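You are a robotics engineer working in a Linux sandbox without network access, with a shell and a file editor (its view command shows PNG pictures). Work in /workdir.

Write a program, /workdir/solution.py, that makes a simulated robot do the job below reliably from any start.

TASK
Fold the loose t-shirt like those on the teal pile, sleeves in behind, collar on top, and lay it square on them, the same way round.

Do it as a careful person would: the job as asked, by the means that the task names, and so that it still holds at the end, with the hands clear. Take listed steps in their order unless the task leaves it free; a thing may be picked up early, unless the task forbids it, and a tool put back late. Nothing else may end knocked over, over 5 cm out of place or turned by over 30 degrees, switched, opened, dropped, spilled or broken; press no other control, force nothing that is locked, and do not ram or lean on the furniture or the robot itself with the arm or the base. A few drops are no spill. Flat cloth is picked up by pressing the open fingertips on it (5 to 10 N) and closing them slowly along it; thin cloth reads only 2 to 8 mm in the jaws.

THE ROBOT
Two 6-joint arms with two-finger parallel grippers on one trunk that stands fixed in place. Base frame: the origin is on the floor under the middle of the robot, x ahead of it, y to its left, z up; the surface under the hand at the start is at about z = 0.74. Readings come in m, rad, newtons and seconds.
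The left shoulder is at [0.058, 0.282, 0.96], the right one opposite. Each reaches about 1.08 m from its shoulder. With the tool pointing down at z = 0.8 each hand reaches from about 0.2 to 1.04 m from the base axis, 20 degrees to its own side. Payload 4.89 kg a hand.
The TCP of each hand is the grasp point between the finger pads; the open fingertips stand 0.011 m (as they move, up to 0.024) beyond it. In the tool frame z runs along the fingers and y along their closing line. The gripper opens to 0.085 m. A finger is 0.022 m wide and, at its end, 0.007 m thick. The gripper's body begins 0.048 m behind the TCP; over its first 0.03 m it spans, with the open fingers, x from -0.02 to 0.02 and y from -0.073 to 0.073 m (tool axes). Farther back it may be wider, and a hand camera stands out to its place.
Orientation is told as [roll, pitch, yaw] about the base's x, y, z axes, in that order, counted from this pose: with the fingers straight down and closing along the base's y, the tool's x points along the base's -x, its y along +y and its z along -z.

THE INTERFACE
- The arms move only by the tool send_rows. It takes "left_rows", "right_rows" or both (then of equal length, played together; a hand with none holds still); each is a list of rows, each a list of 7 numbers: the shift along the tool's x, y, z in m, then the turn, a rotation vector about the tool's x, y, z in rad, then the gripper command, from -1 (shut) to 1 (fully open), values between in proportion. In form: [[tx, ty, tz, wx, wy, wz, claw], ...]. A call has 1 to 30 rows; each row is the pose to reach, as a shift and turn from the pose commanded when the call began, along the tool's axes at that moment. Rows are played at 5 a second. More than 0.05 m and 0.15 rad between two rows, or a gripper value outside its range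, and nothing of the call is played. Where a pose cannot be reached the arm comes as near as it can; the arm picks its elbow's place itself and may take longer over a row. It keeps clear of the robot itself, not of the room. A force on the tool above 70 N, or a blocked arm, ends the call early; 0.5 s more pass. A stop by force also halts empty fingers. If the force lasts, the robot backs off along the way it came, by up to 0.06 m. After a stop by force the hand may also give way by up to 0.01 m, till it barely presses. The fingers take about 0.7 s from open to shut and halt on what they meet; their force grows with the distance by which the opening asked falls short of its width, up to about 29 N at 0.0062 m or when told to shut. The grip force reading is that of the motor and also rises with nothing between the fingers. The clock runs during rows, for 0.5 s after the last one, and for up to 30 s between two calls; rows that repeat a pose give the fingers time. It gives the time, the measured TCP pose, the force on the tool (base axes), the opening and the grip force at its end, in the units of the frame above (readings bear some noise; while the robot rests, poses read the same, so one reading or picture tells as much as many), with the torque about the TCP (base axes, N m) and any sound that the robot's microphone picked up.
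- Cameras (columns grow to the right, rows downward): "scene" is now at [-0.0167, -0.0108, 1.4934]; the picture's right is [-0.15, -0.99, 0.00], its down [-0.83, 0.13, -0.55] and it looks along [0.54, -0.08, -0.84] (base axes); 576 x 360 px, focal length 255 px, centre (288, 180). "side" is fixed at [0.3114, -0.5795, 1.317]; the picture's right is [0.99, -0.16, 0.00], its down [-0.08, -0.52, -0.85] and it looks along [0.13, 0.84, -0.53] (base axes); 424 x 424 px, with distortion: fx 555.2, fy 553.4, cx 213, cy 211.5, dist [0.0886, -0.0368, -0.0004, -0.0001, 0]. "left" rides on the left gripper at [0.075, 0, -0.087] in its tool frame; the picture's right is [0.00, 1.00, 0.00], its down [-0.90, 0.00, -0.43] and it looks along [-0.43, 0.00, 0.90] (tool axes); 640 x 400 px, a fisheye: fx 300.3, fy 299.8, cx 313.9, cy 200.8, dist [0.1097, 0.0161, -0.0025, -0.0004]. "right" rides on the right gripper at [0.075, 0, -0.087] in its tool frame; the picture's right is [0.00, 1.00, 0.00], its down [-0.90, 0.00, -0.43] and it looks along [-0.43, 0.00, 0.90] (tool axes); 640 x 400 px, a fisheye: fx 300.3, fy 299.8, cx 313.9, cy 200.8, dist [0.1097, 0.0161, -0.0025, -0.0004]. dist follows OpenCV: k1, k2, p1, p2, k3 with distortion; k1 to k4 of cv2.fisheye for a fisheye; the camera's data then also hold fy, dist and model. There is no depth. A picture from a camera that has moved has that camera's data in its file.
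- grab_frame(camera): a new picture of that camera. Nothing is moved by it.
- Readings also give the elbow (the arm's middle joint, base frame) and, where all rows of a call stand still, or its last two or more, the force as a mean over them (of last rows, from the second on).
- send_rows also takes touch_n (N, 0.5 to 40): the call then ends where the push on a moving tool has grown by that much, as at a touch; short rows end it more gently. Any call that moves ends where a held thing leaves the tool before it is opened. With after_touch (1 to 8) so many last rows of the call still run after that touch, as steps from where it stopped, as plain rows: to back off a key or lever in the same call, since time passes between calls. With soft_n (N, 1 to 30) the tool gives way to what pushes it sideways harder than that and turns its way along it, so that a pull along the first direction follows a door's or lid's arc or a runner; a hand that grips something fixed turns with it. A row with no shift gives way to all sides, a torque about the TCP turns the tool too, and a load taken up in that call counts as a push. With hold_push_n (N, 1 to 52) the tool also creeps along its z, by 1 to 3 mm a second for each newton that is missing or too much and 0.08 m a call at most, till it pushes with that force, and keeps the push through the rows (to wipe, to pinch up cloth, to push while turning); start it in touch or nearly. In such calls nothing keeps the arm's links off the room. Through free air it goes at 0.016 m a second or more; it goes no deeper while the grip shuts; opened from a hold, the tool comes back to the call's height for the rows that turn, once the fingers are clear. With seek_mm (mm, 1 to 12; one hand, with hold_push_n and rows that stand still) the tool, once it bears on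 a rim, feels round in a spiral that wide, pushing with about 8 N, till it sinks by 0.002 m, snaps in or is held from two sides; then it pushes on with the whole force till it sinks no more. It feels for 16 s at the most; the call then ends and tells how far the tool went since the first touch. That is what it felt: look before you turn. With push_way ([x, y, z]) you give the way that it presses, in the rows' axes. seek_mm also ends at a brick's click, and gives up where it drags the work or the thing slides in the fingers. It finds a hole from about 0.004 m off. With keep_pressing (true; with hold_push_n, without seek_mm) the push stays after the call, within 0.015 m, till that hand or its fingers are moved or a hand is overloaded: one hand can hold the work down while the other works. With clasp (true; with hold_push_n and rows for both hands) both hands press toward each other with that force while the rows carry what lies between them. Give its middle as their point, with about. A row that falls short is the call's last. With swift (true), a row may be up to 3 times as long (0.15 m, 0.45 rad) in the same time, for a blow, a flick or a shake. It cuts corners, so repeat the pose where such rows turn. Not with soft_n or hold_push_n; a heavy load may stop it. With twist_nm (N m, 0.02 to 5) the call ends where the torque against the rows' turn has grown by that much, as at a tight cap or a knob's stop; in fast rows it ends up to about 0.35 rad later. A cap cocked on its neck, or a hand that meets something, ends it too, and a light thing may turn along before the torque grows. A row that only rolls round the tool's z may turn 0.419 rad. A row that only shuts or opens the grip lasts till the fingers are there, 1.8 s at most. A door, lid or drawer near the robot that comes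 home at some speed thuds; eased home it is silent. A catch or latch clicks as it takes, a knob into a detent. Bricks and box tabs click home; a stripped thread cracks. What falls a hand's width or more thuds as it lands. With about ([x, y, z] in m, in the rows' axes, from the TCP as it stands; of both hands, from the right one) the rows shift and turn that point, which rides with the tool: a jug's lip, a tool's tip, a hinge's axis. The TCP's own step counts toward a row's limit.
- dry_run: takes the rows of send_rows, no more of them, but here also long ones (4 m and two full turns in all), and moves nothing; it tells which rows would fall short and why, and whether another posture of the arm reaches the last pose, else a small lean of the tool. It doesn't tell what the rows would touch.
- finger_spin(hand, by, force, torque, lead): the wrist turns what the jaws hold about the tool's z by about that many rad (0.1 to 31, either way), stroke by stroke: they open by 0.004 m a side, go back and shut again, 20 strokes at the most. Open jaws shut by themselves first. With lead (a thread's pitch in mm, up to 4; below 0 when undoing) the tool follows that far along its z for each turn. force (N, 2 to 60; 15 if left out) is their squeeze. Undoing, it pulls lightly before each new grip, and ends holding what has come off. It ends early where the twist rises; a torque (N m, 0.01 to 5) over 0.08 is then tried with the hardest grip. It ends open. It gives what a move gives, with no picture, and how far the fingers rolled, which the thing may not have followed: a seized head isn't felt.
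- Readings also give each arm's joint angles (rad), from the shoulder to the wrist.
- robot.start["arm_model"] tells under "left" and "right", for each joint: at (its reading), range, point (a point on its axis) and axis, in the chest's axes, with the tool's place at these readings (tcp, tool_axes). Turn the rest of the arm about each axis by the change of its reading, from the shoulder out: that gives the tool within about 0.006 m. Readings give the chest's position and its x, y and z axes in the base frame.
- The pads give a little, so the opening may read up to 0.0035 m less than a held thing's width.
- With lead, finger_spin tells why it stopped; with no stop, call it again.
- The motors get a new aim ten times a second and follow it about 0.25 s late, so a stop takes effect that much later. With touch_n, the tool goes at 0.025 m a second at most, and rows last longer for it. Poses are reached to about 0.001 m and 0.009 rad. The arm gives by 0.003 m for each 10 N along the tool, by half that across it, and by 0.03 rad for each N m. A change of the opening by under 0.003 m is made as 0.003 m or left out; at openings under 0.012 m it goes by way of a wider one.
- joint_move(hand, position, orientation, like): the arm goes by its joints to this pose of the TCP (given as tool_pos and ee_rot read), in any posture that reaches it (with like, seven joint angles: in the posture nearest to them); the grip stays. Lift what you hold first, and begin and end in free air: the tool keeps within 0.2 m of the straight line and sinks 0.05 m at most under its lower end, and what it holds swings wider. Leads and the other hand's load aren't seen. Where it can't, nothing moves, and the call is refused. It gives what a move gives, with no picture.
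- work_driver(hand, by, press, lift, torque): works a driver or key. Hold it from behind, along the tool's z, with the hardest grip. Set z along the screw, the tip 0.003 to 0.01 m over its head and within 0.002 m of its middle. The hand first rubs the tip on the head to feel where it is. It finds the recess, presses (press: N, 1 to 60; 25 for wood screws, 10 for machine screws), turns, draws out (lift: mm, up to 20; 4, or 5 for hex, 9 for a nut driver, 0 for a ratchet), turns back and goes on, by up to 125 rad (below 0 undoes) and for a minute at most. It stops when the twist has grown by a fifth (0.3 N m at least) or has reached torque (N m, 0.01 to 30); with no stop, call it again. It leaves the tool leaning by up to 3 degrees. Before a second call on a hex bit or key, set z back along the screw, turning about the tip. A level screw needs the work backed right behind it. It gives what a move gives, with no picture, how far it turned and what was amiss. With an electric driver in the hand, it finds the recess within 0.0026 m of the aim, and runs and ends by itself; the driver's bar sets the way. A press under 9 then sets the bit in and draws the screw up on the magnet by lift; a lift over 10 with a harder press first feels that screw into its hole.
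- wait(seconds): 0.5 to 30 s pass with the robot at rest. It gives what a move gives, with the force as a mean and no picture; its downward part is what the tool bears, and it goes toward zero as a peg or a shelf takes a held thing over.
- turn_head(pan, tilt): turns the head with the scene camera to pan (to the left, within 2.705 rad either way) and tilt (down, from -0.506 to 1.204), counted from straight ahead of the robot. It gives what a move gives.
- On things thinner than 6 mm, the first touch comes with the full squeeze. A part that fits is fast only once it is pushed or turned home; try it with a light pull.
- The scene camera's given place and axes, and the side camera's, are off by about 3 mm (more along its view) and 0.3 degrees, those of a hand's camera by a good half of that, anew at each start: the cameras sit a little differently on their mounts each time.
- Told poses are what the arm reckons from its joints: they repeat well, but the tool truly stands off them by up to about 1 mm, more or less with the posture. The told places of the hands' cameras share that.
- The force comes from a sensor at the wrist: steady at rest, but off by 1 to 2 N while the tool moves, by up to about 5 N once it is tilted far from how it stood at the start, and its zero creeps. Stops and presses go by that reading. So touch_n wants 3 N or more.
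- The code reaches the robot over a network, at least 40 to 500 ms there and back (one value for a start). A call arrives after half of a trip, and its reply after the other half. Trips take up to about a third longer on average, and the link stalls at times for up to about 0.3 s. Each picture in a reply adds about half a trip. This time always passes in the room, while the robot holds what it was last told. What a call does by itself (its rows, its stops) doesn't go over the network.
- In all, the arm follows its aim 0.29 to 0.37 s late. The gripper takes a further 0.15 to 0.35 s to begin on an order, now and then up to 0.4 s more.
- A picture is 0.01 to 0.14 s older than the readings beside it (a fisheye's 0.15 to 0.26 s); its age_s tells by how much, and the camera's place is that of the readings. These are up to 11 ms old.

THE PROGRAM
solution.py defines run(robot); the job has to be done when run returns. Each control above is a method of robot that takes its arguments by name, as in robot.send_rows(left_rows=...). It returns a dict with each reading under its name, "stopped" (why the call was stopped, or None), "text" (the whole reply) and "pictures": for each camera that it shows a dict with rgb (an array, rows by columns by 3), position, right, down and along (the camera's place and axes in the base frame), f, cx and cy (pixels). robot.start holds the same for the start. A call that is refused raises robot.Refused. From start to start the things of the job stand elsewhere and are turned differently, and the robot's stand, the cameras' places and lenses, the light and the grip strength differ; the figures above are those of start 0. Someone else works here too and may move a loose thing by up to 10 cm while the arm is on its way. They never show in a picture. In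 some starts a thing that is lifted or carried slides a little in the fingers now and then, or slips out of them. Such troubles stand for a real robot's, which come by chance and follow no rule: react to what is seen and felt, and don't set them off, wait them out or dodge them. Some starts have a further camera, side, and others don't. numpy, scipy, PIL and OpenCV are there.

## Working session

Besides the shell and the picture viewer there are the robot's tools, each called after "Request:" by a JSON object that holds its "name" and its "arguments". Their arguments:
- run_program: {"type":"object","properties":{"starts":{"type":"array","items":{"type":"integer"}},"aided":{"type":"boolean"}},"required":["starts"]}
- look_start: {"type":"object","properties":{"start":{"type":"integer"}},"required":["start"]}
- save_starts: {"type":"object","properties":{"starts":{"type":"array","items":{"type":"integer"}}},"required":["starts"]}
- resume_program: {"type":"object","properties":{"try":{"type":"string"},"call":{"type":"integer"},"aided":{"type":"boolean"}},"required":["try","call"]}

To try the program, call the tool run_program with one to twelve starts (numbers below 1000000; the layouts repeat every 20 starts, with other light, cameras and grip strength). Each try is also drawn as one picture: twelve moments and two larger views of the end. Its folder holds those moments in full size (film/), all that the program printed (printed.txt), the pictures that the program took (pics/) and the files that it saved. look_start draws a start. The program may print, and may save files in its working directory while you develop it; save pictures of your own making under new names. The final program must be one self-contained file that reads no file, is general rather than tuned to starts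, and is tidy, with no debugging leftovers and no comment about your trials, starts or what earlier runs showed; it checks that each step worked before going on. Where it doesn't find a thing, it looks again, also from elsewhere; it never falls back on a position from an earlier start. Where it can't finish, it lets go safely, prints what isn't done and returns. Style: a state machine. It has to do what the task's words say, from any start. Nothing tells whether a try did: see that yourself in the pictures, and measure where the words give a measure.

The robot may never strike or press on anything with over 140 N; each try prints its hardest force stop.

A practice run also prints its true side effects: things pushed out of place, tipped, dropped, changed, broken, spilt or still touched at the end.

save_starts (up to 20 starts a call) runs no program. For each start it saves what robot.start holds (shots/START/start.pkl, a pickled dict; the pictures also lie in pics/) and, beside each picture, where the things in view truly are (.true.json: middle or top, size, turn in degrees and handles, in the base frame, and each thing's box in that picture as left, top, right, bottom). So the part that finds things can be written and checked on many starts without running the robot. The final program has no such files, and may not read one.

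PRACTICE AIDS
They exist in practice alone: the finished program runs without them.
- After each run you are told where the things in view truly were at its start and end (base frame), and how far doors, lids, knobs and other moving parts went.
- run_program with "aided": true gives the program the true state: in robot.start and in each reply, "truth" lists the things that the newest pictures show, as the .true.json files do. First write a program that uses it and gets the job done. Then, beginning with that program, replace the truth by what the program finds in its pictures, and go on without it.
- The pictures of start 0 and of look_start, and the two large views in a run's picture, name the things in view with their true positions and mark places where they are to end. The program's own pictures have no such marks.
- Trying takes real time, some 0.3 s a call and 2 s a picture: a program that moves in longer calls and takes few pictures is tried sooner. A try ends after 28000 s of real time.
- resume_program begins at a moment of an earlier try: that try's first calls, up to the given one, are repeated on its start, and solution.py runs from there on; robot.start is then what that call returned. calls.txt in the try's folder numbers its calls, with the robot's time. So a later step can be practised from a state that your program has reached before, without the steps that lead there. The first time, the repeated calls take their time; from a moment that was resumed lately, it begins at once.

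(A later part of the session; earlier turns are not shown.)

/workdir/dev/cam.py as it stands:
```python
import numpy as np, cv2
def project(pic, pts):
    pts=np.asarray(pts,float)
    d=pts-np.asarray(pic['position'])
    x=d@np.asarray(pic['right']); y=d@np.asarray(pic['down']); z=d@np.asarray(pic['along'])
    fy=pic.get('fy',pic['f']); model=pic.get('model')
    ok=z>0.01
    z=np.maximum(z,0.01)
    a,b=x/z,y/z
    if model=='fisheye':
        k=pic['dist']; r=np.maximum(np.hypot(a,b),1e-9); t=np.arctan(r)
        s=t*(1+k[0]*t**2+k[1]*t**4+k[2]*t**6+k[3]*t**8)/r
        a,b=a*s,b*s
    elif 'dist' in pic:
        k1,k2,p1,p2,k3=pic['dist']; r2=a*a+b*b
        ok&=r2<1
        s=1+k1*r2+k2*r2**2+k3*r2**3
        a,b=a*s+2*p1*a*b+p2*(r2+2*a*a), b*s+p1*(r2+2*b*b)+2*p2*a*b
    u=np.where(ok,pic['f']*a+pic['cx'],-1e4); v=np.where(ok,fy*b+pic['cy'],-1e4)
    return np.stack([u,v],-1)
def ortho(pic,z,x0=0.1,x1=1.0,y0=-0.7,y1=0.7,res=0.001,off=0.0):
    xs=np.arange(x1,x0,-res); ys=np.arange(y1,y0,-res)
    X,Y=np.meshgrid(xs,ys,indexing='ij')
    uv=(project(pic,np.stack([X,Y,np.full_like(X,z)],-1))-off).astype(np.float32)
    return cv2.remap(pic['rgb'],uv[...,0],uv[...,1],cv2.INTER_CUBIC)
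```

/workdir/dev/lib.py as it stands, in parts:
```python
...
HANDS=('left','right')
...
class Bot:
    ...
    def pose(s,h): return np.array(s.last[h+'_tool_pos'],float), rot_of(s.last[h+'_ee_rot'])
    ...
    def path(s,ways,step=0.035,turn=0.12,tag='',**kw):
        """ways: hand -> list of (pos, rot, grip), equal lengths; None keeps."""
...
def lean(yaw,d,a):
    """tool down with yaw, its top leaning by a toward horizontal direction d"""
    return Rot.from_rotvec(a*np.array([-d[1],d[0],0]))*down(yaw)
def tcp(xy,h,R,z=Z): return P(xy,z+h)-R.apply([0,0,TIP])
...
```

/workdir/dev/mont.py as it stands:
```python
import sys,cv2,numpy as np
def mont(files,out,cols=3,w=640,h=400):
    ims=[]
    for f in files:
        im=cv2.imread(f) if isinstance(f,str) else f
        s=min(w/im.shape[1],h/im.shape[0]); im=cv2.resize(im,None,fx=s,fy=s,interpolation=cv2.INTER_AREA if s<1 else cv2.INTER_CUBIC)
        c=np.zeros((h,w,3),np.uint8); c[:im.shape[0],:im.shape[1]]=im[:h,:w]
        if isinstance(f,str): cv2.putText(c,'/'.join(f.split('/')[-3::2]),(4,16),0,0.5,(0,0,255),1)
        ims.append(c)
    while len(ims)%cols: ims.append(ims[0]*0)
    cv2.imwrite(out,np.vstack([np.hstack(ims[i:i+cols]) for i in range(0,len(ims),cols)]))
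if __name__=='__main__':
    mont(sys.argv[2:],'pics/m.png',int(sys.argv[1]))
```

Request:
{"name": "run_program", "arguments": {"starts": [3,16], "aided": true}}

```text
start 3: the program ran to its end; ended at 86 s after 40 calls; force stops 0; side effects: none; picture: runs/006_start3/film.png
truly, at the start (base frame, m): teal t-shirt middle [0.478, 0.013, 0.742], its own corners (two of the hem, then the upper outer ends) [[0.23, 0.154, 0.742], [0.265, -0.177, 0.742], [0.619, -0.226, 0.743], [0.566, 0.276, 0.743]], the middle of its top edge [0.68, 0.034, 0.742], 100% lying open; folded teal t-shirt middle [0.484, -0.442, 0.771], turned -70.0 degrees; folded teal t-shirt middle [0.487, -0.434, 0.75], turned -72.0 degrees
truly, at the end (base frame, m): teal t-shirt middle [0.489, -0.415, 0.791], its own corners (two of the hem, then the upper outer ends) [[0.514, -0.296, 0.745], [0.59, -0.44, 0.787], [0.53, -0.374, 0.796], [0.511, -0.381, 0.786]], the middle of its top edge [0.595, -0.377, 0.763], 31% lying open; folded teal t-shirt middle [0.484, -0.442, 0.771], turned -70.0 degrees; folded teal t-shirt middle [0.487, -0.434, 0.75], turned -72.0 degrees; bead tin middle [0.36, -0.705, 0.749], turned -82.0 degrees
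truly, parts that move: brown mailer left inner wall turns from 90 (shut) to 0 (open) degrees: 0 at the start, 0 to 0 on the way, 0 at the end; brown mailer left wall top turns from 90 (shut) to 0 (open) degrees: 0 at the start, 0 to 0 on the way, 0 at the end; brown mailer left back ear turns from 90 (shut) to 0 (open) degrees: 0 at the start, 0 to 0 on the way, 0 at the end; brown mailer left outer wall turns from 90 (shut) to 0 (open) degrees: -0 at the start, -0 to -0 on the way, -0 at the end; brown mailer left lid wing turns from 90 (shut) to 0 (open) degrees: 0 at the start, 0 to 0 on the way, 0 at the end; brown mailer left front ear turns from 90 (shut) to 0 (open) degrees: -0 at the start, -0 to -0 on the way, -0 at the end
3], [197, 5, 157]] neck [237, -4, 103] hull [[169, 95, 107], [169, -92, 109], [249, -93, 114], [253, 95, 118]] top 1.06 {'lies_open': 0.11}
carry          t=71.6 wall=440 | l [ 0.5847 -0.245   1.0726] F[ 1.6 -2.  -0.2] w=0.0061 gf=7.1 | r [ 0.6305 -0.3882  1.0743] F[-0.8  1.8 -0.6] w=0.0048 gf=35.2 
   TRUTH own [[268, 145, 98], [260, 6, 100], [297, 112, 175], [258, 81, 160]] neck [292, 70, 106] hull [[230, 166, 109], [227, -13, 111], [315, -14, 117], [317, 172, 122]] top 1.062 {'lies_open': 0.11}
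lay1           t=72.6 wall=447 | l [ 0.5856 -0.2487  1.0697] F[ 2.2 -4.7 -0.4] w=0.0061 gf=6.0 | r [ 0.6368 -0.4001  1.0645] F[-0.9  5.3  0.1] w=0.0048 gf=35.6 
snap left      t=72.6 wall=449 | l [ 0.5856 -0.2487  1.0697] F[ 2.2 -4.7 -0.4] w=0.0061 gf=6.0 | r [ 0.6368 -0.4001  1.0645] F[-0.9  5.3  0.1] w=0.0048 gf=35.6 
   TRUTH own [[274, 148, 95], [261, -6, 90], [292, 100, 166], [257, 79, 154]] neck [286, 71, 101] hull [[236, 160, 106], [239, -25, 121], [315, -17, 111], [318, 173, 124]] top 1.056 {'lies_open': 0.11}
lay2           t=77.8 wall=526 | l [ 0.4099 -0.3847  0.8579] F[-0.5 -0.1 -0.1] w=0.0058 gf=6.4 | r [ 0.4517 -0.5272  0.8487] F[0.8 1.2 1.2] w=0.0038 gf=35.1 
snap left      t=77.8 wall=529 | l [ 0.4099 -0.3847  0.8579] F[-0.5 -0.1 -0.1] w=0.0058 gf=6.4 | r [ 0.4517 -0.5272  0.8487] F[0.8 1.2 1.2] w=0.0038 gf=35.1 
   TRUTH own [[194, 127, 5], [214, -35, 48], [181, 47, 56], [161, 48, 46]] neck [241, 22, 23] hull [[49, 100, 68], [51, -87, 71], [249, -66, 34], [213, 133, 24]] top 0.845 {'lies_open': 0.28}
open           t=79.4 wall=544 | l [ 0.4099 -0.3847  0.8579] F[-0.6  0.5 -0.1] w=0.0250 gf=0.0 | r [ 0.4518 -0.5273  0.8488] F[1.  0.7 0.8] w=0.0250 gf=0.0 
up             t=80.3 wall=546 | l [ 0.3972 -0.3908  0.8563] F[-0.6  0.1 -0.3] w=0.0250 gf=0.1 | r [ 0.4378 -0.533   0.8492] F[ 0.4  0.8 -0.1] w=0.0250 gf=0.0 
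park           t=84.3 wall=549 | l [0.5595 0.2707 1.0009] F[ 0.2 -0.4  0.1] w=0.0250 gf=0.1 | r [ 0.5589 -0.2696  1.    ] F[0.3 0.1 0.3] w=0.0250 gf=0.1 
   TRUTH own [[193, 127, 5], [215, -34, 47], [181, 48, 56], [161, 48, 46]] neck [241, 23, 23] hull [[28, 101, 59], [38, -85, 56], [249, -66, 34], [214, 133, 21]] top 0.824 {'lies_open': 0.31}
view           t=86.1 wall=551 | l [0.5596 0.2702 1.0008] F[0.1 0.  0. ] w=0.0250 gf=0.0 | r [ 0.4835 -0.4421  0.9802] F[0.5 0.5 1.3] w=0.0851 gf=0.1 
snap right     t=86.1 wall=553 | l [0.5596 0.2702 1.0008] F[0.1 0.  0. ] w=0.0250 gf=0.0 | r [ 0.4835 -0.4421  0.9802] F[0.5 0.5 1.3] w=0.0851 gf=0.1

start 16: the program ran to its end; ended at 90 s after 40 calls; force stops 0; side effects: none; picture: runs/006_start16/film.png
truly, at the start (base frame, m): teal t-shirt middle [0.545, 0.063, 0.742], its own corners (two of the hem, then the upper outer ends) [[0.305, 0.217, 0.742], [0.323, -0.116, 0.742], [0.674, -0.182, 0.743], [0.646, 0.322, 0.743]], the middle of its top edge [0.748, 0.075, 0.742], 100% lying open; folded teal t-shirt middle [0.516, -0.314, 0.771], turned -105.0 degrees; folded teal t-shirt middle [0.523, -0.31, 0.75], turned -107.0 degrees
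truly, at the end (base frame, m): teal t-shirt middle [0.529, -0.282, 0.789], its own corners (two of the hem, then the upper outer ends) [[0.543, -0.137, 0.742], [0.558, -0.376, 0.783], [0.572, -0.371, 0.786], [0.568, -0.165, 0.743]], the middle of its top edge [0.644, -0.293, 0.789], 38% lying open; folded teal t-shirt middle [0.516, -0.314, 0.771], turned -105.0 degrees; folded teal t-shirt middle [0.523, -0.31, 0.75], turned -107.0 degrees; bead tin middle [0.41, -0.655, 0.749], turned -82.0 degrees
truly, parts that move: brown mailer left inner wall turns from 90 (shut) to 0 (open) degrees: 0 at the start, 0 to 0 on the way, 0 at the end; brown mailer left wall top turns from 90 (shut) to 0 (open) degrees: 0 at the start, 0 to 0 on the way, 0 at the end
, 53] hull [[163, 133, 118], [143, -95, 121], [256, -121, 115], [267, 123, 124]] top 1.059 {'lies_open': 0.2}
carry          t=73.2 wall=346 | l [ 0.6507 -0.188   1.0729] F[-0.2 -0.4  0.1] w=0.0020 gf=26.2 | r [ 0.6292 -0.3343  1.0742] F[ 0.2  1.3 -0.6] w=0.0020 gf=26.1 
   TRUTH own [[153, 215, 116], [184, -27, 109], [207, -13, 109], [185, 206, 118]] neck [284, 85, 56] hull [[165, -27, 122], [283, -31, 120], [255, 210, 123], [153, 215, 116]] top 1.062 {'lies_open': 0.2}
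lay1           t=74.3 wall=353 | l [ 0.651  -0.1901  1.0707] F[-0.3 -2.5 -0.3] w=0.0020 gf=25.4 | r [ 0.6344 -0.3488  1.0659] F[-0.6  3.6 -0.2] w=0.0020 gf=25.7 
snap left      t=74.3 wall=355 | l [ 0.651  -0.1901  1.0707] F[-0.3 -2.5 -0.3] w=0.0020 gf=25.4 | r [ 0.6344 -0.3488  1.0659] F[-0.6  3.6 -0.2] w=0.0020 gf=25.7 
   TRUTH own [[157, 212, 115], [190, -39, 101], [213, -20, 100], [195, 204, 115]] neck [292, 78, 51] hull [[173, -36, 114], [288, -41, 111], [268, 200, 123], [157, 212, 115]] top 1.057 {'lies_open': 0.2}
lay2           t=80.3 wall=397 | l [ 0.4324 -0.2165  0.8193] F[ 0.6 -0.1  0.5] w=0.0020 gf=25.9 | r [ 0.3944 -0.3539  0.8194] F[-0.5  1.7  0.1] w=0.0020 gf=25.6 
snap left      t=80.3 wall=400 | l [ 0.4324 -0.2165  0.8193] F[ 0.6 -0.1  0.5] w=0.0020 gf=25.9 | r [ 0.3944 -0.3539  0.8194] F[-0.5  1.7  0.1] w=0.0020 gf=25.6 
   TRUTH own [[95, 178, 2], [171, -49, 45], [183, -41, 49], [126, 157, 3]] neck [229, 52, 50] hull [[11, -91, 60], [207, -79, 49], [181, 154, 17], [95, 178, 2]] top 0.828 {'lies_open': 0.37}
open           t=82.0 wall=410 | l [ 0.4324 -0.2165  0.8192] F[ 0.6 -0.2  0.5] w=0.0252 gf=0.0 | r [ 0.3945 -0.3539  0.8196] F[-0.7  1.5  0.2] w=0.0252 gf=0.2 
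up             t=84.4 wall=417 | l [ 0.4516 -0.2242  0.9548] F[ 0.3 -0.1 -0.6] w=0.0252 gf=0.1 | r [ 0.4166 -0.3612  0.9549] F[ 0.6  0.  -0.6] w=0.0252 gf=0.0 
park           t=88.0 wall=420 | l [0.561  0.2703 0.9999] F[-0.1 -0.9  0.4] w=0.0252 gf=0.0 | r [ 0.5591 -0.2692  0.999 ] F[ 0.5  0.9 -0.7] w=0.0252 gf=0.0 
   TRUTH own [[95, 178, 2], [171, -49, 43], [183, -41, 46], [126, 157, 3]] neck [233, 53, 49] hull [[10, -86, 56], [211, -79, 47], [245, 77, 47], [95, 178, 2]] top 0.827 {'lies_open': 0.38}
view           t=89.6 wall=422 | l [0.5609 0.2698 1.0001] F[ 0.3 -0.7  0. ] w=0.0252 gf=0.1 | r [ 0.5171 -0.3139  0.9806] F[ 0.7  0.3 -0.6] w=0.0848 gf=0.1 
snap right     t=89.6 wall=423 | l [0.5609 0.2698 1.0001] F[ 0.3 -0.7  0. ] w=0.0252 gf=0.1 | r [ 0.5171 -0.3139  0.9806] F[ 0.7  0.3 -0.6] w=0.0848 gf=0.1
```

```bash
cd /workdir; for r in runs/006*; do cut -c1-220 $r/printed.txt | grep -v -e ^snap -e ^approach -e ^park -e ^up -e ^open; done
```

```text
press          t=4.9 wall=8 | l [0.7231 0.1634 0.7658] F[-1.6  0.2  7.4] w=0.0297 gf=0.4 | r [0.3285 0.142  0.7659] F[-0.8 -0.3  9. ] w=0.0308 gf=0.7 
close          t=12.5 wall=50 | l [0.7235 0.1633 0.7665] F[-1.7 -0.2  7.3] w=0.0045 gf=7.2 | r [0.3293 0.1423 0.7668] F[1.8 1.4 6.7] w=0.0048 gf=6.7 
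fold           t=17.9 wall=95 | l [0.7234 0.1931 0.7655] F[-0.1 -1.7  1.1] w=0.0036 gf=5.5 | r [0.3249 0.1693 0.7648] F[ 0.2 -0.1  0.3] w=0.0045 gf=5.4 
   TRUTH own [[3, 46, 2], [6, -147, 9], [353, -228, 2], [345, -31, 1]] neck [434, 24, 2] hull [[2, 112, 11], [6, -147, 9], [353, -228, 2], [425, 112, 6]] top 0.758 {'lies_open': 0.79}
press          t=31.4 wall=121 | l [ 0.3371 -0.015   0.7659] F[-1.3  1.1  9.3] w=0.0300 gf=0.4 | r [0.7317 0.0093 0.7657] F[-1.2  0.1  8.4] w=0.0305 gf=0.8 
close          t=39.8 wall=164 | l [ 0.338  -0.0149  0.7664] F[-1.2  1.   8. ] w=0.0031 gf=3.8 | r [0.7323 0.0094 0.7664] F[1.6 1.3 7. ] w=0.0045 gf=6.2 
fold           t=45.3 wall=213 | l [ 0.3371 -0.0524  0.7653] F[-0.2  0.5  0. ] w=0.0028 gf=2.1 | r [ 0.7353 -0.0307  0.7654] F[-0.9  0.1  0.6] w=0.0039 gf=4.9 
   TRUTH own [[4, 3, 2], [23, -42, 2], [352, 11, 5], [343, -87, 1]] neck [432, -31, 2] hull [[5, 60, 4], [7, -122, 7], [428, -121, 7], [425, 54, 13]] top 0.773 {'lies_open': 0.51}
press          t=57.4 wall=245 | l [0.5219 0.1254 0.7686] F[-0.4  0.2  5.3] w=0.0300 gf=0.3 | r [ 0.5295 -0.014   0.766 ] F[-1.  -0.4  8.1] w=0.0305 gf=0.5 
close          t=65.6 wall=304 | l [0.5218 0.1254 0.7685] F[-0.6 -1.   6.3] w=0.0045 gf=4.8 | r [ 0.5295 -0.0143  0.7665] F[0.4 2.9 5.9] w=0.0025 gf=26.2 
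lift           t=69.0 wall=323 | l [0.5215 0.1253 1.0716] F[-0.4 -0.2 -0.5] w=0.0020 gf=26.1 | r [ 0.531  -0.0152  1.0703] F[ 0.6  0.5 -1.2] w=0.0020 gf=26.2 
   TRUTH own [[172, 141, 114], [169, -92, 103], [183, -83, 106], [194, 117, 115]] neck [278, -4, 53] hull [[163, 133, 118], [143, -95, 121], [256, -121, 115], [267, 123, 124]] top 1.059 {'lies_open': 0.2}
carry          t=73.2 wall=346 | l [ 0.6507 -0.188   1.0729] F[-0.2 -0.4  0.1] w=0.0020 gf=26.2 | r [ 0.6292 -0.3343  1.0742] F[ 0.2  1.3 -0.6] w=0.0020 gf=26.1 
   TRUTH own [[153, 215, 116], [184, -27, 109], [207, -13, 109], [185, 206, 118]] neck [284, 85, 56] hull [[165, -27, 122], [283, -31, 120], [255, 210, 123], [153, 215, 116]] top 1.062 {'lies_open': 0.2}
lay1           t=74.3 wall=353 | l [ 0.651  -0.1901  1.0707] F[-0.3 -2.5 -0.3] w=0.0020 gf=25.4 | r [ 0.6344 -0.3488  1.0659] F[-0.6  3.6 -0.2] w=0.0020 gf=25.7 
   TRUTH own [[157, 212, 115], [190, -39, 101], [213, -20, 100], [195, 204, 115]] neck [292, 78, 51] hull [[173, -36, 114], [288, -41, 111], [268, 200, 123], [157, 212, 115]] top 1.057 {'lies_open': 0.2}
lay2           t=80.3 wall=397 | l [ 0.4324 -0.2165  0.8193] F[ 0.6 -0.1  0.5] w=0.0020 gf=25.9 | r [ 0.3944 -0.3539  0.8194] F[-0.5  1.7  0.1] w=0.0020 gf=25.6 
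   TRUTH own [[95, 178, 2], [171, -49, 45], [183, -41, 49], [126, 157, 3]] neck [229, 52, 50] hull [[11, -91, 60], [207, -79, 49], [181, 154, 17], [95, 178, 2]] top 0.828 {'lies_open': 0.37}
   TRUTH own [[95, 178, 2], [171, -49, 43], [183, -41, 46], [126, 157, 3]] neck [233, 53, 49] hull [[10, -86, 56], [211, -79, 47], [245, 77, 47], [95, 178, 2]] top 0.827 {'lies_open': 0.38}
view           t=89.6 wall=422 | l [0.5609 0.2698 1.0001] F[ 0.3 -0.7  0. ] w=0.0252 gf=0.1 | r [ 0.5171 -0.3139  0.9806] F[ 0.7  0.3 -0.6] w=0.0848 gf=0.1 
press          t=5.1 wall=8 | l [0.6516 0.1212 0.765 ] F[-1.9  1.   9. ] w=0.0301 gf=0.1 | r [0.2576 0.0803 0.7656] F[-0.1 -1.4  8.2] w=0.0304 gf=0.8 
close          t=13.2 wall=49 | l [0.6515 0.1214 0.7658] F[-0.8  0.5  6.7] w=0.0032 gf=34.3 | r [0.2581 0.0805 0.767 ] F[0.3 0.  7.9] w=0.0051 gf=3.8 
fold           t=18.4 wall=93 | l [0.6491 0.1499 0.7658] F[-1.5 -0.3  0.5] w=0.0029 gf=34.6 | r [0.2529 0.1081 0.7657] F[ 0.7 -1.1  5.3] w=0.0032 gf=34.4 
   TRUTH own [[2, 49, 2], [0, -136, 4], [346, -227, 4], [344, -34, 1]] neck [433, 24, 2] hull [[4, 115, 10], [0, -136, 4], [346, -227, 4], [424, 114, 8]] top 0.76 {'lies_open': 0.78}
press          t=30.1 wall=122 | l [ 0.274  -0.0745  0.7654] F[-0.6  1.   7.6] w=0.0301 gf=0.7 | r [ 0.6686 -0.0347  0.7656] F[-0.7 -0.8  6.7] w=0.0291 gf=0.4 
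close          t=38.2 wall=171 | l [ 0.2744 -0.0745  0.766 ] F[-0.8  1.1  8.7] w=0.0029 gf=34.6 | r [ 0.6695 -0.0344  0.7663] F[-0.2  1.3  6.5] w=0.0032 gf=34.9 
fold           t=43.5 wall=236 | l [ 0.2754 -0.1131  0.765 ] F[ 1.2 -0.7  2. ] w=0.0029 gf=34.7 | r [ 0.6727 -0.0721  0.7648] F[0.5 0.6 1.5] w=0.0032 gf=35.0 
   TRUTH own [[1, 12, 2], [4, -64, 7], [338, 24, 5], [343, -72, 1]] neck [430, -33, 2] hull [[2, 68, 7], [0, -123, 12], [425, -123, 9], [418, 65, 10]] top 0.763 {'lies_open': 0.55}
press          t=55.1 wall=275 | l [0.4529 0.0718 0.767 ] F[-0.8 -0.1  6.2] w=0.0307 gf=0.1 | r [ 0.4676 -0.066   0.7679] F[ 0.  -0.5  6.3] w=0.0304 gf=0.4 
close          t=64.2 wall=354 | l [0.4529 0.0717 0.7684] F[ 1.7 -0.5  7. ] w=0.0070 gf=11.0 | r [ 0.4677 -0.0656  0.7691] F[ 0.1 -1.7  7.3] w=0.0051 gf=35.1 
lift           t=67.4 wall=403 | l [0.453  0.0717 1.0717] F[ 0.1 -0.4 -0.2] w=0.0061 gf=7.7 | r [ 0.466  -0.068   1.0718] F[-0.1 -0.1 -0.3] w=0.0048 gf=34.7 
   TRUTH own [[207, 71, 97], [201, -67, 98], [237, 40, 173], [197, 5, 157]] neck [237, -4, 103] hull [[169, 95, 107], [169, -92, 109], [249, -93, 114], [253, 95, 118]] top 1.06 {'lies_open': 0.11}
carry          t=71.6 wall=440 | l [ 0.5847 -0.245   1.0726] F[ 1.6 -2.  -0.2] w=0.0061 gf=7.1 | r [ 0.6305 -0.3882  1.0743] F[-0.8  1.8 -0.6] w=0.0048 gf=35.2 
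   TRUTH own [[268, 145, 98], [260, 6, 100], [297, 112, 175], [258, 81, 160]] neck [292, 70, 106] hull [[230, 166, 109], [227, -13, 111], [315, -14, 117], [317, 172, 122]] top 1.062 {'lies_open': 0.11}
lay1           t=72.6 wall=447 | l [ 0.5856 -0.2487  1.0697] F[ 2.2 -4.7 -0.4] w=0.0061 gf=6.0 | r [ 0.6368 -0.4001  1.0645] F[-0.9  5.3  0.1] w=0.0048 gf=35.6 
   TRUTH own [[274, 148, 95], [261, -6, 90], [292, 100, 166], [257, 79, 154]] neck [286, 71, 101] hull [[236, 160, 106], [239, -25, 121], [315, -17, 111], [318, 173, 124]] top 1.056 {'lies_open': 0.11}
lay2           t=77.8 wall=526 | l [ 0.4099 -0.3847  0.8579] F[-0.5 -0.1 -0.1] w=0.0058 gf=6.4 | r [ 0.4517 -0.5272  0.8487] F[0.8 1.2 1.2] w=0.0038 gf=35.1 
   TRUTH own [[194, 127, 5], [214, -35, 48], [181, 47, 56], [161, 48, 46]] neck [241, 22, 23] hull [[49, 100, 68], [51, -87, 71], [249, -66, 34], [213, 133, 24]] top 0.845 {'lies_open': 0.28}
   TRUTH own [[193, 127, 5], [215, -34, 47], [181, 48, 56], [161, 48, 46]] neck [241, 23, 23] hull [[28, 101, 59], [38, -85, 56], [249, -66, 34], [214, 133, 21]] top 0.824 {'lies_open': 0.31}
view           t=86.1 wall=551 | l [0.5596 0.2702 1.0008] F[0.1 0.  0. ] w=0.0250 gf=0.0 | r [ 0.4835 -0.4421  0.9802] F[0.5 0.5 1.3] w=0.0851 gf=0.1 
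```

```bash
cd /workdir; for r in runs/006*; do grep -e ^carry -e ^lay -e ^up $r/printed.txt | sed 's/|.*gf=//' ; done; python3 dev/mont.py 3 $(for r in runs/006*; do ls $r/pics/*_left.png $r/pics/*_right.png $r/pics/*side.png| grep -v /000_ | sort; done)
```

```text
up             t=22.2 wall=106 0.0 
up             t=48.7 wall=227 0.1 
carry          t=73.2 wall=346 26.1 
lay1           t=74.3 wall=353 25.7 
lay2           t=80.3 wall=397 25.6 
up             t=84.4 wall=417 0.0 
up             t=22.0 wall=108 0.1 
up             t=46.7 wall=252 0.1 
carry          t=71.6 wall=440 35.2 
lay1           t=72.6 wall=447 35.6 
lay2           t=77.8 wall=526 35.1 
up             t=80.3 wall=546 0.0 
```

View /workdir/pics/m.png

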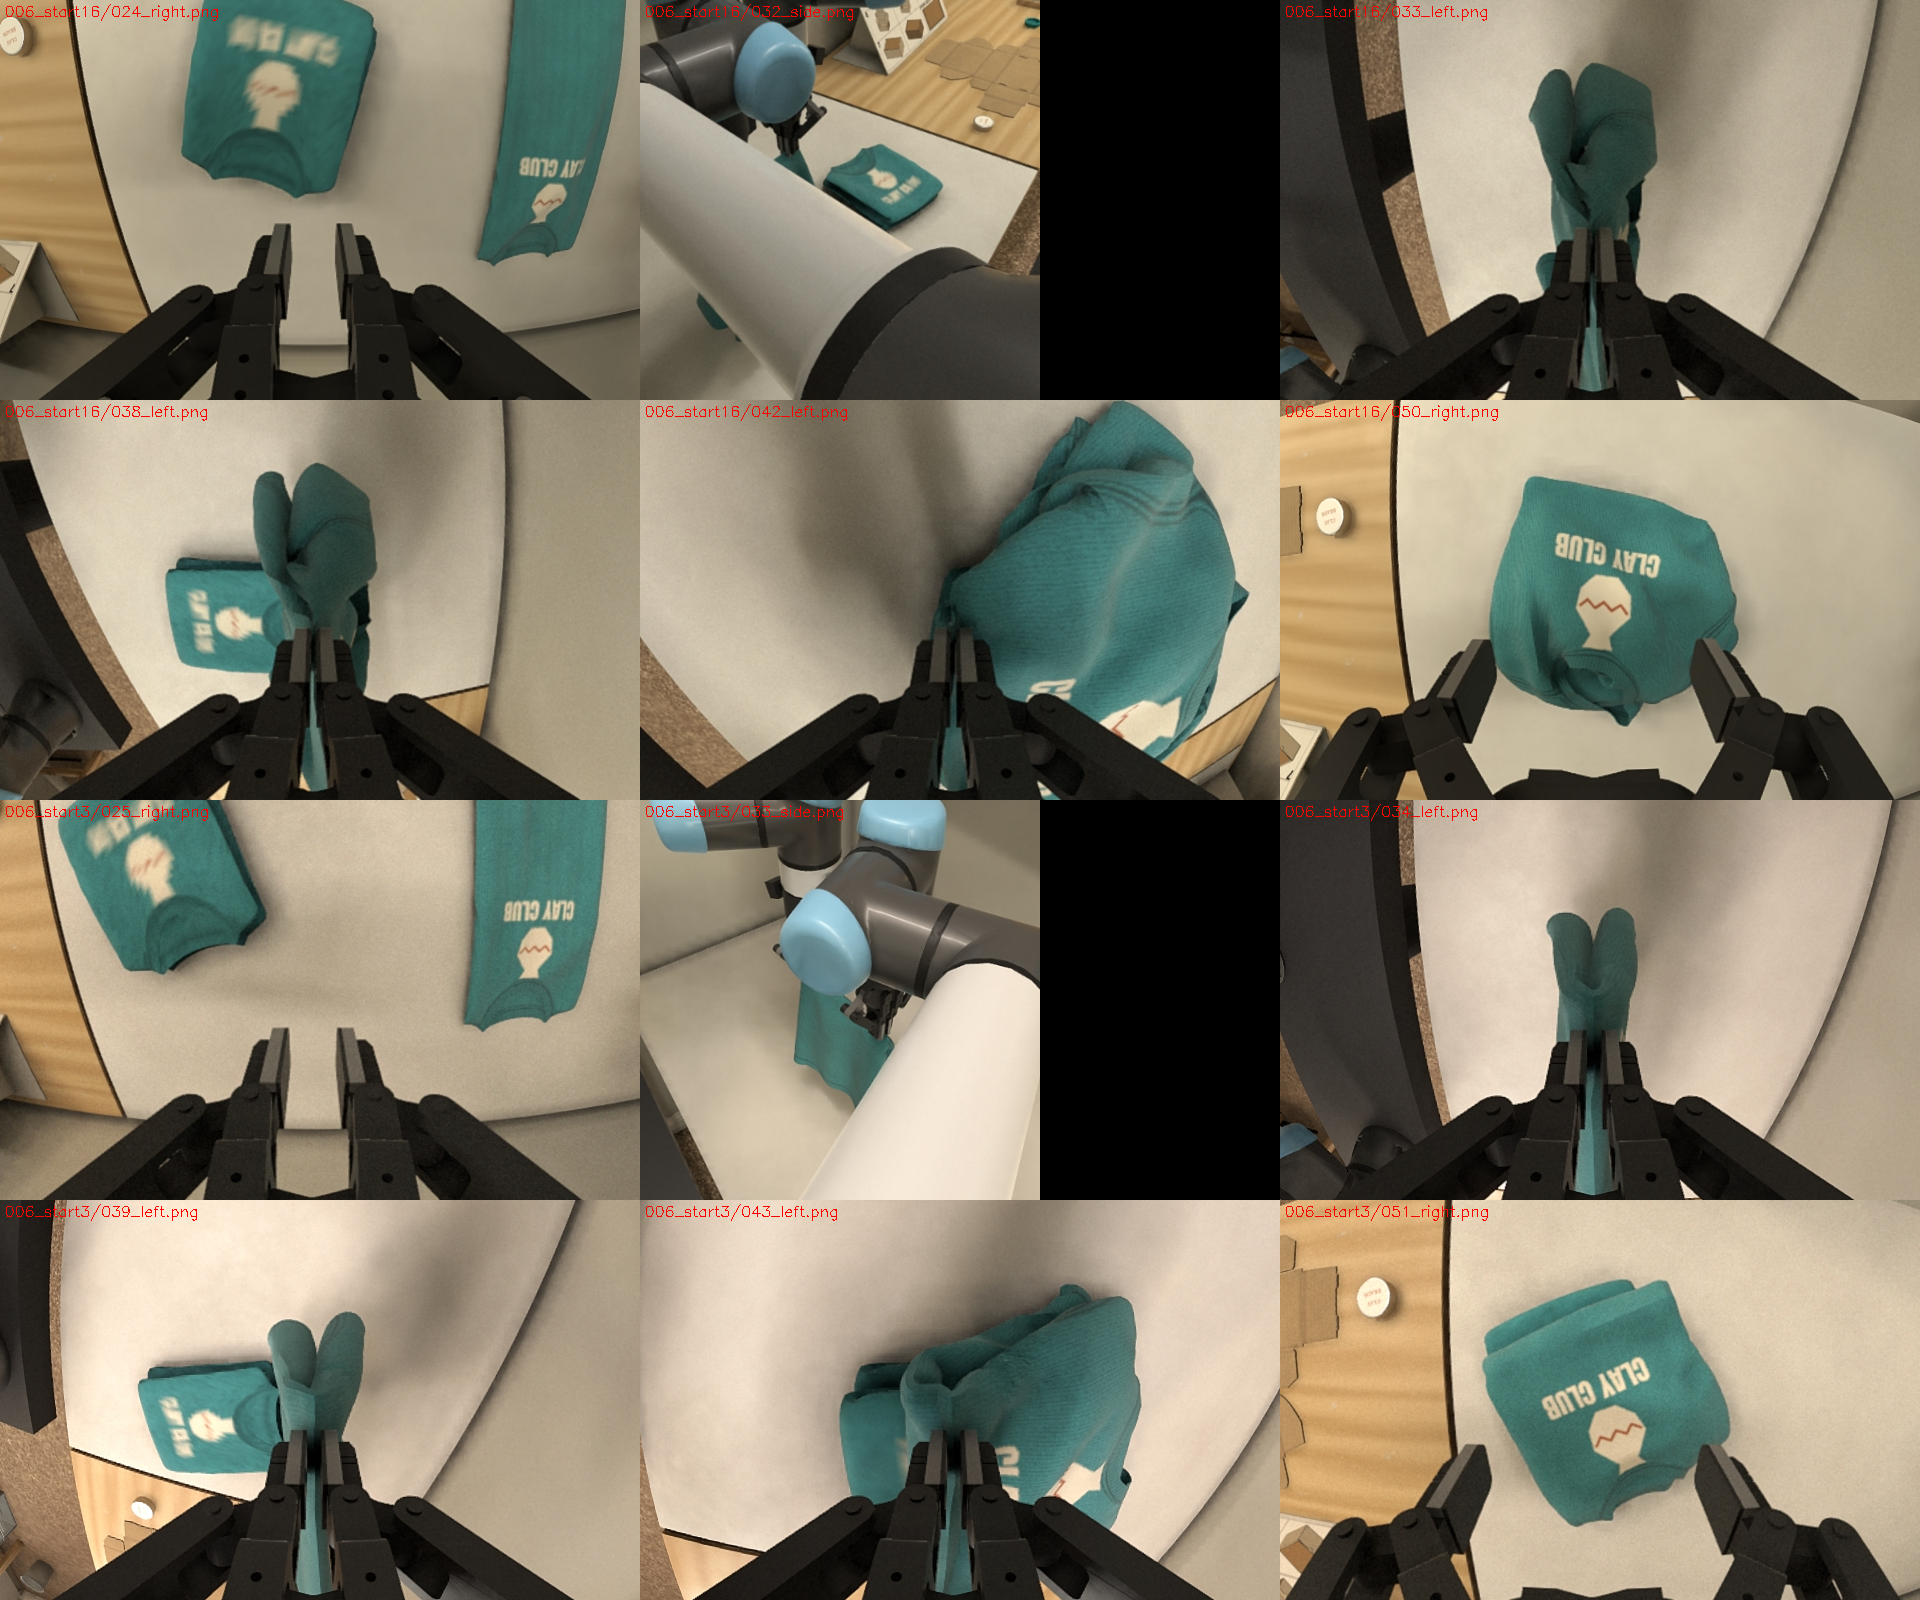

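```bash
cd /workdir; cat > dev/e5.py <<'EOF'
def rows_to(b,h,poses):
    p0,r0=b.pose(h); inv=r0.inv()
    return [[*map(float,inv.apply(p-p0)),*map(float,(inv*r).as_rotvec()),-1] for p,r in poses]
def run(robot):
    b=Bot(robot); sg={'left':1,'right':-1}
    def poses(c,yaw,z,lat,a,out):
        u=np.array([np.cos(yaw),np.sin(yaw)]); v=np.array([-u[1],u[0]]); d={}
        for h in HANDS:
            R=Rot.from_rotvec(a*np.array([u[1],-u[0],0]))*lean(yaw-sg[h]*np.pi/2,sg[h]*v,out)
            d[h]=(tcp(c+sg[h]*lat*v,z,R),R)
        return d
    d=poses(np.array([0.5,-0.1]),0,0.3,0.1,0,0)
    b.path({h:[(*d[h],0)] for h in HANDS},step=0.045,turn=0.14)
    first=True
    def test(name,L):
        nonlocal first
        r=robot.dry_run(**{h+'_rows':rows_to(b,h,[x[h] for x in L]) for h in HANDS})
        if first: print({k:v for k,v in r.items()}); first=False
        print(name,'=>',r['text'][:420].replace('\n',' / '))
    for lat in (0.07,0.08,0.085):
      for out in (0,0.15):
        for yaw in (-0.5,0,0.5):
            test(f'lat {lat} out {out} yaw {yaw}',[poses(np.array([0.62,-0.38]),yaw,0.3,lat,0,out),poses(np.array([0.42,-0.38]),yaw,0.06,lat,0,out)])
    for name,pc,py in (('s17',(0.364,-0.437),-29),('s6',(0.353,-0.385),-22),('s14',(0.409,-0.44),-20),('s4',(0.385,-0.423),11),('s10',(0.392,-0.406),36)):
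        py=np.radians(py); pu=np.array([np.cos(py),np.sin(py)]); e=np.array(pc)-0.1145*pu
        for a in (0,-0.3,-0.6):
            test(f'{name} lean {a}',[poses(e+0.28*pu,py,0.28,0.08,0,0.2),poses(e+0.1*pu,py,0.12,0.08,a,0.2),poses(e+0.05*pu,py,0.08,0.08,a,0.2),poses(e+0.01*pu,py,0.055,0.08,a,0.2)])
EOF
cat dev/cam.py dev/lib.py dev/e5.py > solution.py
```

```text
(no output)
```

Request:
{"name": "run_program", "arguments": {"starts": [17]}}

```text
start 17: the program ran to its end; ended at 18 s after 34 calls; force stops 0; side effects: none; picture: runs/007_start17/film.png
truly, at the start (base frame, m): teal t-shirt middle [0.526, 0.066, 0.742], its own corners (two of the hem, then the upper outer ends) [[0.291, 0.228, 0.742], [0.298, -0.105, 0.742], [0.646, -0.184, 0.743], [0.636, 0.321, 0.743]], the middle of its top edge [0.729, 0.07, 0.742], 100% lying open; folded teal t-shirt middle [0.364, -0.437, 0.771], turned -119.0 degrees; folded teal t-shirt middle [0.372, -0.434, 0.75], turned -122.0 degrees
truly, at the end (base frame, m): teal t-shirt middle [0.526, 0.066, 0.742], its own corners (two of the hem, then the upper outer ends) [[0.291, 0.228, 0.742], [0.298, -0.105, 0.742], [0.646, -0.184, 0.743], [0.636, 0.321, 0.743]], the middle of its top edge [0.729, 0.07, 0.742], 100% lying open; folded teal t-shirt middle [0.364, -0.437, 0.771], turned -119.0 degrees; folded teal t-shirt middle [0.372, -0.434, 0.75], turned -122.0 degrees
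arm reaches the last pose) / right hand would fall short: row 3, 4 (row 3: the arm would meet the robot's body; short by 0.019 m and 0.0 rad; no clear posture reaches the last pose from here; it does with the tool turned by [-0.489, 0.192, 0.0] rad about the base axes)
s6 lean -0.3 => left hand would fall short: row 1 (row 1: joint 3 at its end (1 is at the shoulder); short by 0.035 m and 0.035 rad; another posture of the arm reaches the last pose)
s6 lean -0.6 => left hand would fall short: row 1, 2 (row 1: joint 3 at its end (1 is at the shoulder); short by 0.035 m and 0.035 rad; no clear posture reaches the last pose from here; it does with the tool turned by [-0.07, -0.244, 0.052] rad about the base axes)
s14 lean 0 => left hand would fall short: row 1, 2 (row 1: joint 3 at its end (1 is at the shoulder); short by 0.117 m and 0.105 rad; another posture of the arm reaches the last pose) / right hand would fall short: row 4 (row 4: the arm would meet the robot's body; short by 0.01 m and 0.0 rad; no clear posture reaches the last pose from here; it does with the tool turned by [-0.244, -0.105, -0.035] rad about the base axes)
s14 lean -0.3 => left hand would fall short: row 1, 2 (row 1: joint 3 at its end (1 is at the shoulder); short by 0.117 m and 0.105 rad; no clear posture reaches the last pose from here; it does with the tool turned by [-0.07, -0.244, 0.052] rad about the base axes)
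s14 lean -0.6 => left hand would fall short: row 1, 2, 3 (row 1: joint 3 at its end (1 is at the shoulder); short by 0.117 m and 0.105 rad; no clear posture reaches the last pose from here; it does with the tool turned by [-0.192, -0.122, 0.14] rad about the base axes)
s4 lean 0 => left hand would fall short: row 4 (row 4: the arm would meet the other arm; short by 0.037 m and 0.0 rad; another posture of the arm reaches the last pose) / right hand would fall short: row 4 (row 4: the arm would meet the other arm; short by 0.037 m and 0.0 rad; another posture of the arm reaches the last pose)
s4 lean -0.3 => every row is in reach
s4 lean -0.6 => every row is in reach
s10 lean 0 => left hand would fall short: row 3, 4 (row 3: the arm would meet the other arm; short by 0.017 m and 0.0 rad; another posture of the arm reaches the last pose) / right hand would fall short: row 3, 4 (row 3: the arm would meet the other arm; short by 0.008 m and 0.0 rad; another posture of the arm reaches the last pose)
s10 lean -0.3 => every row is in reach
s10 lean -0.6 => every row is in reach
```

```bash
cd /workdir; cat runs/007*/printed.txt
```

```text
               t=3.3 wall=4 | l [ 4.9990e-01 -6.0000e-04  1.0637e+00] F[0.3 0.7 0.6] w=0.0000 gf=15.8 | r [ 0.5001 -0.1995  1.0643] F[-0.2  0.2  0.1] w=0.0000 gf=16.3 
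{'stopped': None, 'text': 'left hand would fall short: row 1, 2 (row 1: joint 3 at its end (1 is at the shoulder); short by 0.099 m and 0.14 rad; no clear posture reaches the last pose from here; it does with the tool turned by [-0.122, -0.227, 0.0] rad about the base axes)', 'left hand would fall short': 'row 1, 2 (row 1: joint 3 at its end (1 is at the shoulder); short by 0.099 m and 0.14 rad; no clear posture reaches the last pose from here; it does with the tool turned by [-0.122, -0.227, 0.0] rad about the base axes)', 'pictures': {}}
lat 0.07 out 0 yaw -0.5 => left hand would fall short: row 1, 2 (row 1: joint 3 at its end (1 is at the shoulder); short by 0.099 m and 0.14 rad; no clear posture reaches the last pose from here; it does with the tool turned by [-0.122, -0.227, 0.0] rad about the base axes)
lat 0.07 out 0 yaw 0 => left hand would fall short: row 1, 2 (row 1: joint 3 at its end (1 is at the shoulder); short by 0.071 m and 0.0 rad; no clear posture reaches the last pose from here; it does with the tool turned by [0.0, -0.262, 0.0] rad about the base axes)
lat 0.07 out 0 yaw 0.5 => left hand would fall short: row 1, 2 (row 1: joint 3 at its end (1 is at the shoulder); short by 0.059 m and 0.087 rad; no clear posture reaches the last pose from here; it does with the tool turned by [0.122, -0.227, 0.0] rad about the base axes)
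lat 0.07 out 0.15 yaw -0.5 => left hand would fall short: row 1, 2 (row 1: joint 3 at its end (1 is at the shoulder); short by 0.083 m and 0.122 rad; no clear posture reaches the last pose from here; it does with the tool turned by [-0.122, -0.227, 0.035] rad about the base axes)
lat 0.07 out 0.15 yaw 0 => left hand would fall short: row 1 (row 1: joint 3 at its end (1 is at the shoulder); short by 0.036 m and 0.017 rad; another posture of the arm reaches the last pose)
lat 0.07 out 0.15 yaw 0.5 => left hand would fall short: row 1 (row 1: joint 3 at its end (1 is at the shoulder); short by 0.011 m and 0.017 rad; another posture of the arm reaches the last pose)
lat 0.08 out 0 yaw -0.5 => left hand would fall short: row 1, 2 (row 1: joint 3 at its end (1 is at the shoulder); short by 0.094 m and 0.14 rad; no clear posture reaches the last pose from here; it does with the tool turned by [-0.122, -0.227, 0.0] rad about the base axes)
lat 0.08 out 0 yaw 0 => left hand would fall short: row 1, 2 (row 1: joint 3 at its end (1 is at the shoulder); short by 0.063 m and 0.0 rad; no clear posture reaches the last pose from here; it does with the tool turned by [0.0, -0.262, 0.0] rad about the base axes)
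lat 0.08 out 0 yaw 0.5 => left hand would fall short: row 1, 2 (row 1: joint 3 at its end (1 is at the shoulder); short by 0.047 m and 0.07 rad; no clear posture reaches the last pose from here; it does with the tool turned by [0.122, -0.227, 0.0] rad about the base axes)
lat 0.08 out 0.15 yaw -0.5 => left hand would fall short: row 1, 2 (row 1: joint 3 at its end (1 is at the shoulder); short by 0.079 m and 0.122 rad; no clear posture reaches the last pose from here; it does with the tool turned by [-0.122, -0.227, 0.035] rad about the base axes)
lat 0.08 out 0.15 yaw 0 => left hand would fall short: row 1 (row 1: joint 3 at its end (1 is at the shoulder); short by 0.028 m and 0.017 rad; another posture of the arm reaches the last pose)
lat 0.08 out 0.15 yaw 0.5 => every row is in reach
lat 0.085 out 0 yaw -0.5 => left hand would fall short: row 1, 2 (row 1: joint 3 at its end (1 is at the shoulder); short by 0.092 m and 0.122 rad; no clear posture reaches the last pose from here; it does with the tool turned by [-0.122, -0.227, 0.0] rad about the base axes)
lat 0.085 out 0 yaw 0 => left hand would fall short: row 1, 2 (row 1: joint 3 at its end (1 is at the shoulder); short by 0.058 m and 0.0 rad; no clear posture reaches the last pose from here; it does with the tool turned by [0.0, -0.262, 0.0] rad about the base axes)
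lat 0.085 out 0 yaw 0.5 => left hand would fall short: row 1, 2 (row 1: joint 3 at its end (1 is at the shoulder); short by 0.043 m and 0.07 rad; no clear posture reaches the last pose from here; it does with the tool turned by [-0.122, 0.227, 0.0] rad about the base axes)
lat 0.085 out 0.15 yaw -0.5 => left hand would fall short: row 1, 2 (row 1: joint 3 at its end (1 is at the shoulder); short by 0.076 m and 0.105 rad; no clear posture reaches the last pose from here; it does with the tool turned by [-0.122, -0.227, 0.035] rad about the base axes)
lat 0.085 out 0.15 yaw 0 => left hand would fall short: row 1 (row 1: joint 3 at its end (1 is at the shoulder); short by 0.023 m and 0.017 rad; another posture of the arm reaches the last pose)
lat 0.085 out 0.15 yaw 0.5 => every row is in reach
s17 lean 0 => left hand would fall short: row 1, 2 (row 1: joint 3 at its end (1 is at the shoulder); short by 0.123 m and 0.157 rad; another posture of the arm reaches the last pose) / right hand would fall short: row 3, 4 (row 3: the arm would meet the robot's body; short by 0.009 m and 0.0 rad; no clear posture reaches the last pose from here; it does with the tool turned by [-0.227, 0.122, 0.0] rad about the base axes)
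s17 lean -0.3 => left hand would fall short: row 1, 2 (row 1: joint 3 at its end (1 is at the shoulder); short by 0.123 m and 0.157 rad; no clear posture reaches the last pose from here; it does with the tool turned by [-0.105, -0.227, 0.052] rad about the base axes)
s17 lean -0.6 => left hand would fall short: row 1, 2, 3 (row 1: joint 3 at its end (1 is at the shoulder); short by 0.123 m and 0.157 rad; no clear posture reaches the last pose from here; it does with the tool turned by [-0.192, -0.471, 0.087] rad about the base axes)
s6 lean 0 => left hand would fall short: row 1 (row 1: joint 3 at its end (1 is at the shoulder); short by 0.035 m and 0.035 rad; another posture of the arm reaches the last pose) / right hand would fall short: row 3, 4 (row 3: the arm would meet the robot's body; short by 0.019 m and 0.0 rad; no clear posture reaches the last pose from here; it does with the tool turned by [-0.489, 0.192, 0.0] rad about the base axes)
s6 lean -0.3 => left hand would fall short: row 1 (row 1: joint 3 at its end (1 is at the shoulder); short by 0.035 m and 0.035 rad; another posture of the arm reaches the last pose)
s6 lean -0.6 => left hand would fall short: row 1, 2 (row 1: joint 3 at its end (1 is at the shoulder); short by 0.035 m and 0.035 rad; no clear posture reaches the last pose from here; it does with the tool turned by [-0.07, -0.244, 0.052] rad about the base axes)
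s14 lean 0 => left hand would fall short: row 1, 2 (row 1: joint 3 at its end (1 is at the shoulder); short by 0.117 m and 0.105 rad; another posture of the arm reaches the last pose) / right hand would fall short: row 4 (row 4: the arm would meet the robot's body; short by 0.01 m and 0.0 rad; no clear posture reaches the last pose from here; it does with the tool turned by [-0.244, -0.105, -0.035] rad about the base axes)
s14 lean -0.3 => left hand would fall short: row 1, 2 (row 1: joint 3 at its end (1 is at the shoulder); short by 0.117 m and 0.105 rad; no clear posture reaches the last pose from here; it does with the tool turned by [-0.07, -0.244, 0.052] rad about the base axes)
s14 lean -0.6 => left hand would fall short: row 1, 2, 3 (row 1: joint 3 at its end (1 is at the shoulder); short by 0.117 m and 0.105 rad; no clear posture reaches the last pose from here; it does with the tool turned by [-0.192, -0.122, 0.14] rad about the base axes)
s4 lean 0 => left hand would fall short: row 4 (row 4: the arm would meet the other arm; short by 0.037 m and 0.0 rad; another posture of the arm reaches the last pose) / right hand would fall short: row 4 (row 4: the arm would meet the other arm; short by 0.037 m and 0.0 rad; another posture of the arm reaches the last pose)
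s4 lean -0.3 => every row is in reach
s4 lean -0.6 => every row is in reach
s10 lean 0 => left hand would fall short: row 3, 4 (row 3: the arm would meet the other arm; short by 0.017 m and 0.0 rad; another posture of the arm reaches the last pose) / right hand would fall short: row 3, 4 (row 3: the arm would meet the other arm; short by 0.008 m and 0.0 rad; another posture of the arm reaches the last pose)
s10 lean -0.3 => every row is in reach
s10 lean -0.6 => every row is in reach
```

```bash
cd /workdir; cat > dev/t1.py <<'EOF'
import sys;sys.path.insert(0,'dev')
from cam import *
import pickle,json
outs=[]
for i in range(20):
    s=pickle.load(open(f'shots/{i}/start.pkl','rb'))
    T=json.load(open(f'shots/{i}/pics/000_scene.true.json'))['things']
    c=np.array(T[0]['centre'])
    line=f'{i:2d} '
    for cam in ('scene','left','right'):
        p=s['pictures'][cam]; im=cv2.GaussianBlur(p['rgb'].astype(np.float32),(0,0),1.5)
        def col(q):
            u,v=np.round(project(p,q)).astype(int)
            return im[v,u] if 0<=u<im.shape[1] and 0<=v<im.shape[0] else np.zeros(3)
        a=col(c+[0.1,0.09 if cam!='right' else -0.09,0]); t=col(c+[-0.05,0.3 if cam!='right' else -0.23,0])
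        line+=f'{cam[0]} f{p["f"]:.0f} {np.int32(a)} {np.int32(t)} '
    print(line)
    o=ortho(s['pictures']['scene'],0.74,0.05,1.15,-0.8,0.85,0.004)
    for x in (0.2,0.9,1.0): cv2.line(o,(0,int((1.15-x)/0.004)),(500,int((1.15-x)/0.004)),(255,0,0))
    for y in (0.6,-0.6): cv2.line(o,(int((0.85-y)/0.004),0),(int((0.85-y)/0.004),500),(255,0,0))
    cv2.putText(o,str(i),(5,20),0,0.7,(255,255,0),2)
    outs.append(o)
cv2.imwrite('pics/o.png',np.vstack([np.hstack(outs[j:j+4]) for j in range(0,20,4)])[...,::-1])
EOF
python3 dev/t1.py
```

```text
 0 s f255 [ 60 101  94] [183 168 146] l f300 [56 97 90] [0 0 0] r f300 [47 85 78] [162 151 133] 
 1 s f299 [43 80 79] [130 127 113] l f300 [48 91 91] [153 148 135] r f300 [45 82 81] [155 149 140] 
 2 s f244 [ 57 102 100] [154 147 135] l f300 [46 87 85] [140 132 121] r f300 [50 94 91] [180 174 161] 
 3 s f216 [ 68 122 120] [192 185 170] l f300 [ 66 114 109] [0 0 0] r f300 [ 63 113 103] [221 202 176] 
 4 s f258 [49 92 89] [135 133 119] l f300 [ 63 112 105] [0 0 0] r f300 [45 82 78] [0 0 0] 
 5 s f224 [ 60 103 100] [161 147 134] l f300 [ 54 101  98] [0 0 0] r f300 [51 96 99] [185 182 175] 
 6 s f296 [ 64 110 105] [181 167 148] l f300 [ 58 104 100] [172 162 145] r f300 [48 84 77] [159 142 123] 
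 7 s f277 [49 87 80] [140 132 111] l f300 [49 92 83] [0 0 0] r f300 [47 89 83] [147 142 123] 
 8 s f226 [ 58 101  97] [154 143 125] l f300 [54 99 97] [150 143 130] r f300 [44 81 77] [162 155 138] 
 9 s f270 [52 95 90] [159 155 134] l f300 [57 99 90] [0 0 0] r f300 [43 79 70] [164 154 130] 
10 s f230 [48 87 82] [138 132 115] l f300 [51 91 84] [0 0 0] r f300 [33 65 61] [133 130 116] 
11 s f259 [56 94 88] [160 146 127] l f300 [57 97 90] [173 154 133] r f300 [43 80 78] [152 146 131] 
12 s f274 [53 87 81] [152 134 112] l f300 [51 89 87] [0 0 0] r f300 [47 89 86] [0 0 0] 
13 s f262 [46 84 82] [132 127 114] l f300 [50 89 87] [0 0 0] r f300 [41 79 78] [155 152 142] 
14 s f236 [ 63 107 103] [175 163 143] l f300 [ 55 105 103] [0 0 0] r f300 [50 85 82] [166 150 137] 
15 s f230 [ 68 118 108] [177 166 144] l f300 [ 71 128 120] [0 0 0] r f300 [ 55 102  96] [0 0 0] 
16 s f273 [59 99 91] [152 140 118] l f300 [ 69 118 111] [179 168 147] r f300 [47 87 78] [160 150 129] 
17 s f255 [ 60 106  96] [163 154 128] l f300 [ 61 113 108] [173 167 147] r f300 [ 61 112 108] [0 0 0] 
18 s f222 [42 72 69] [118 107  92] l f300 [72 80 74] [135 125 109] r f300 [34 64 61] [111 108  97] 
19 s f230 [ 60 107 105] [166 159 143] l f300 [ 57 109 110] [164 162 153] r f300 [47 86 84] [0 0 0] 
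```

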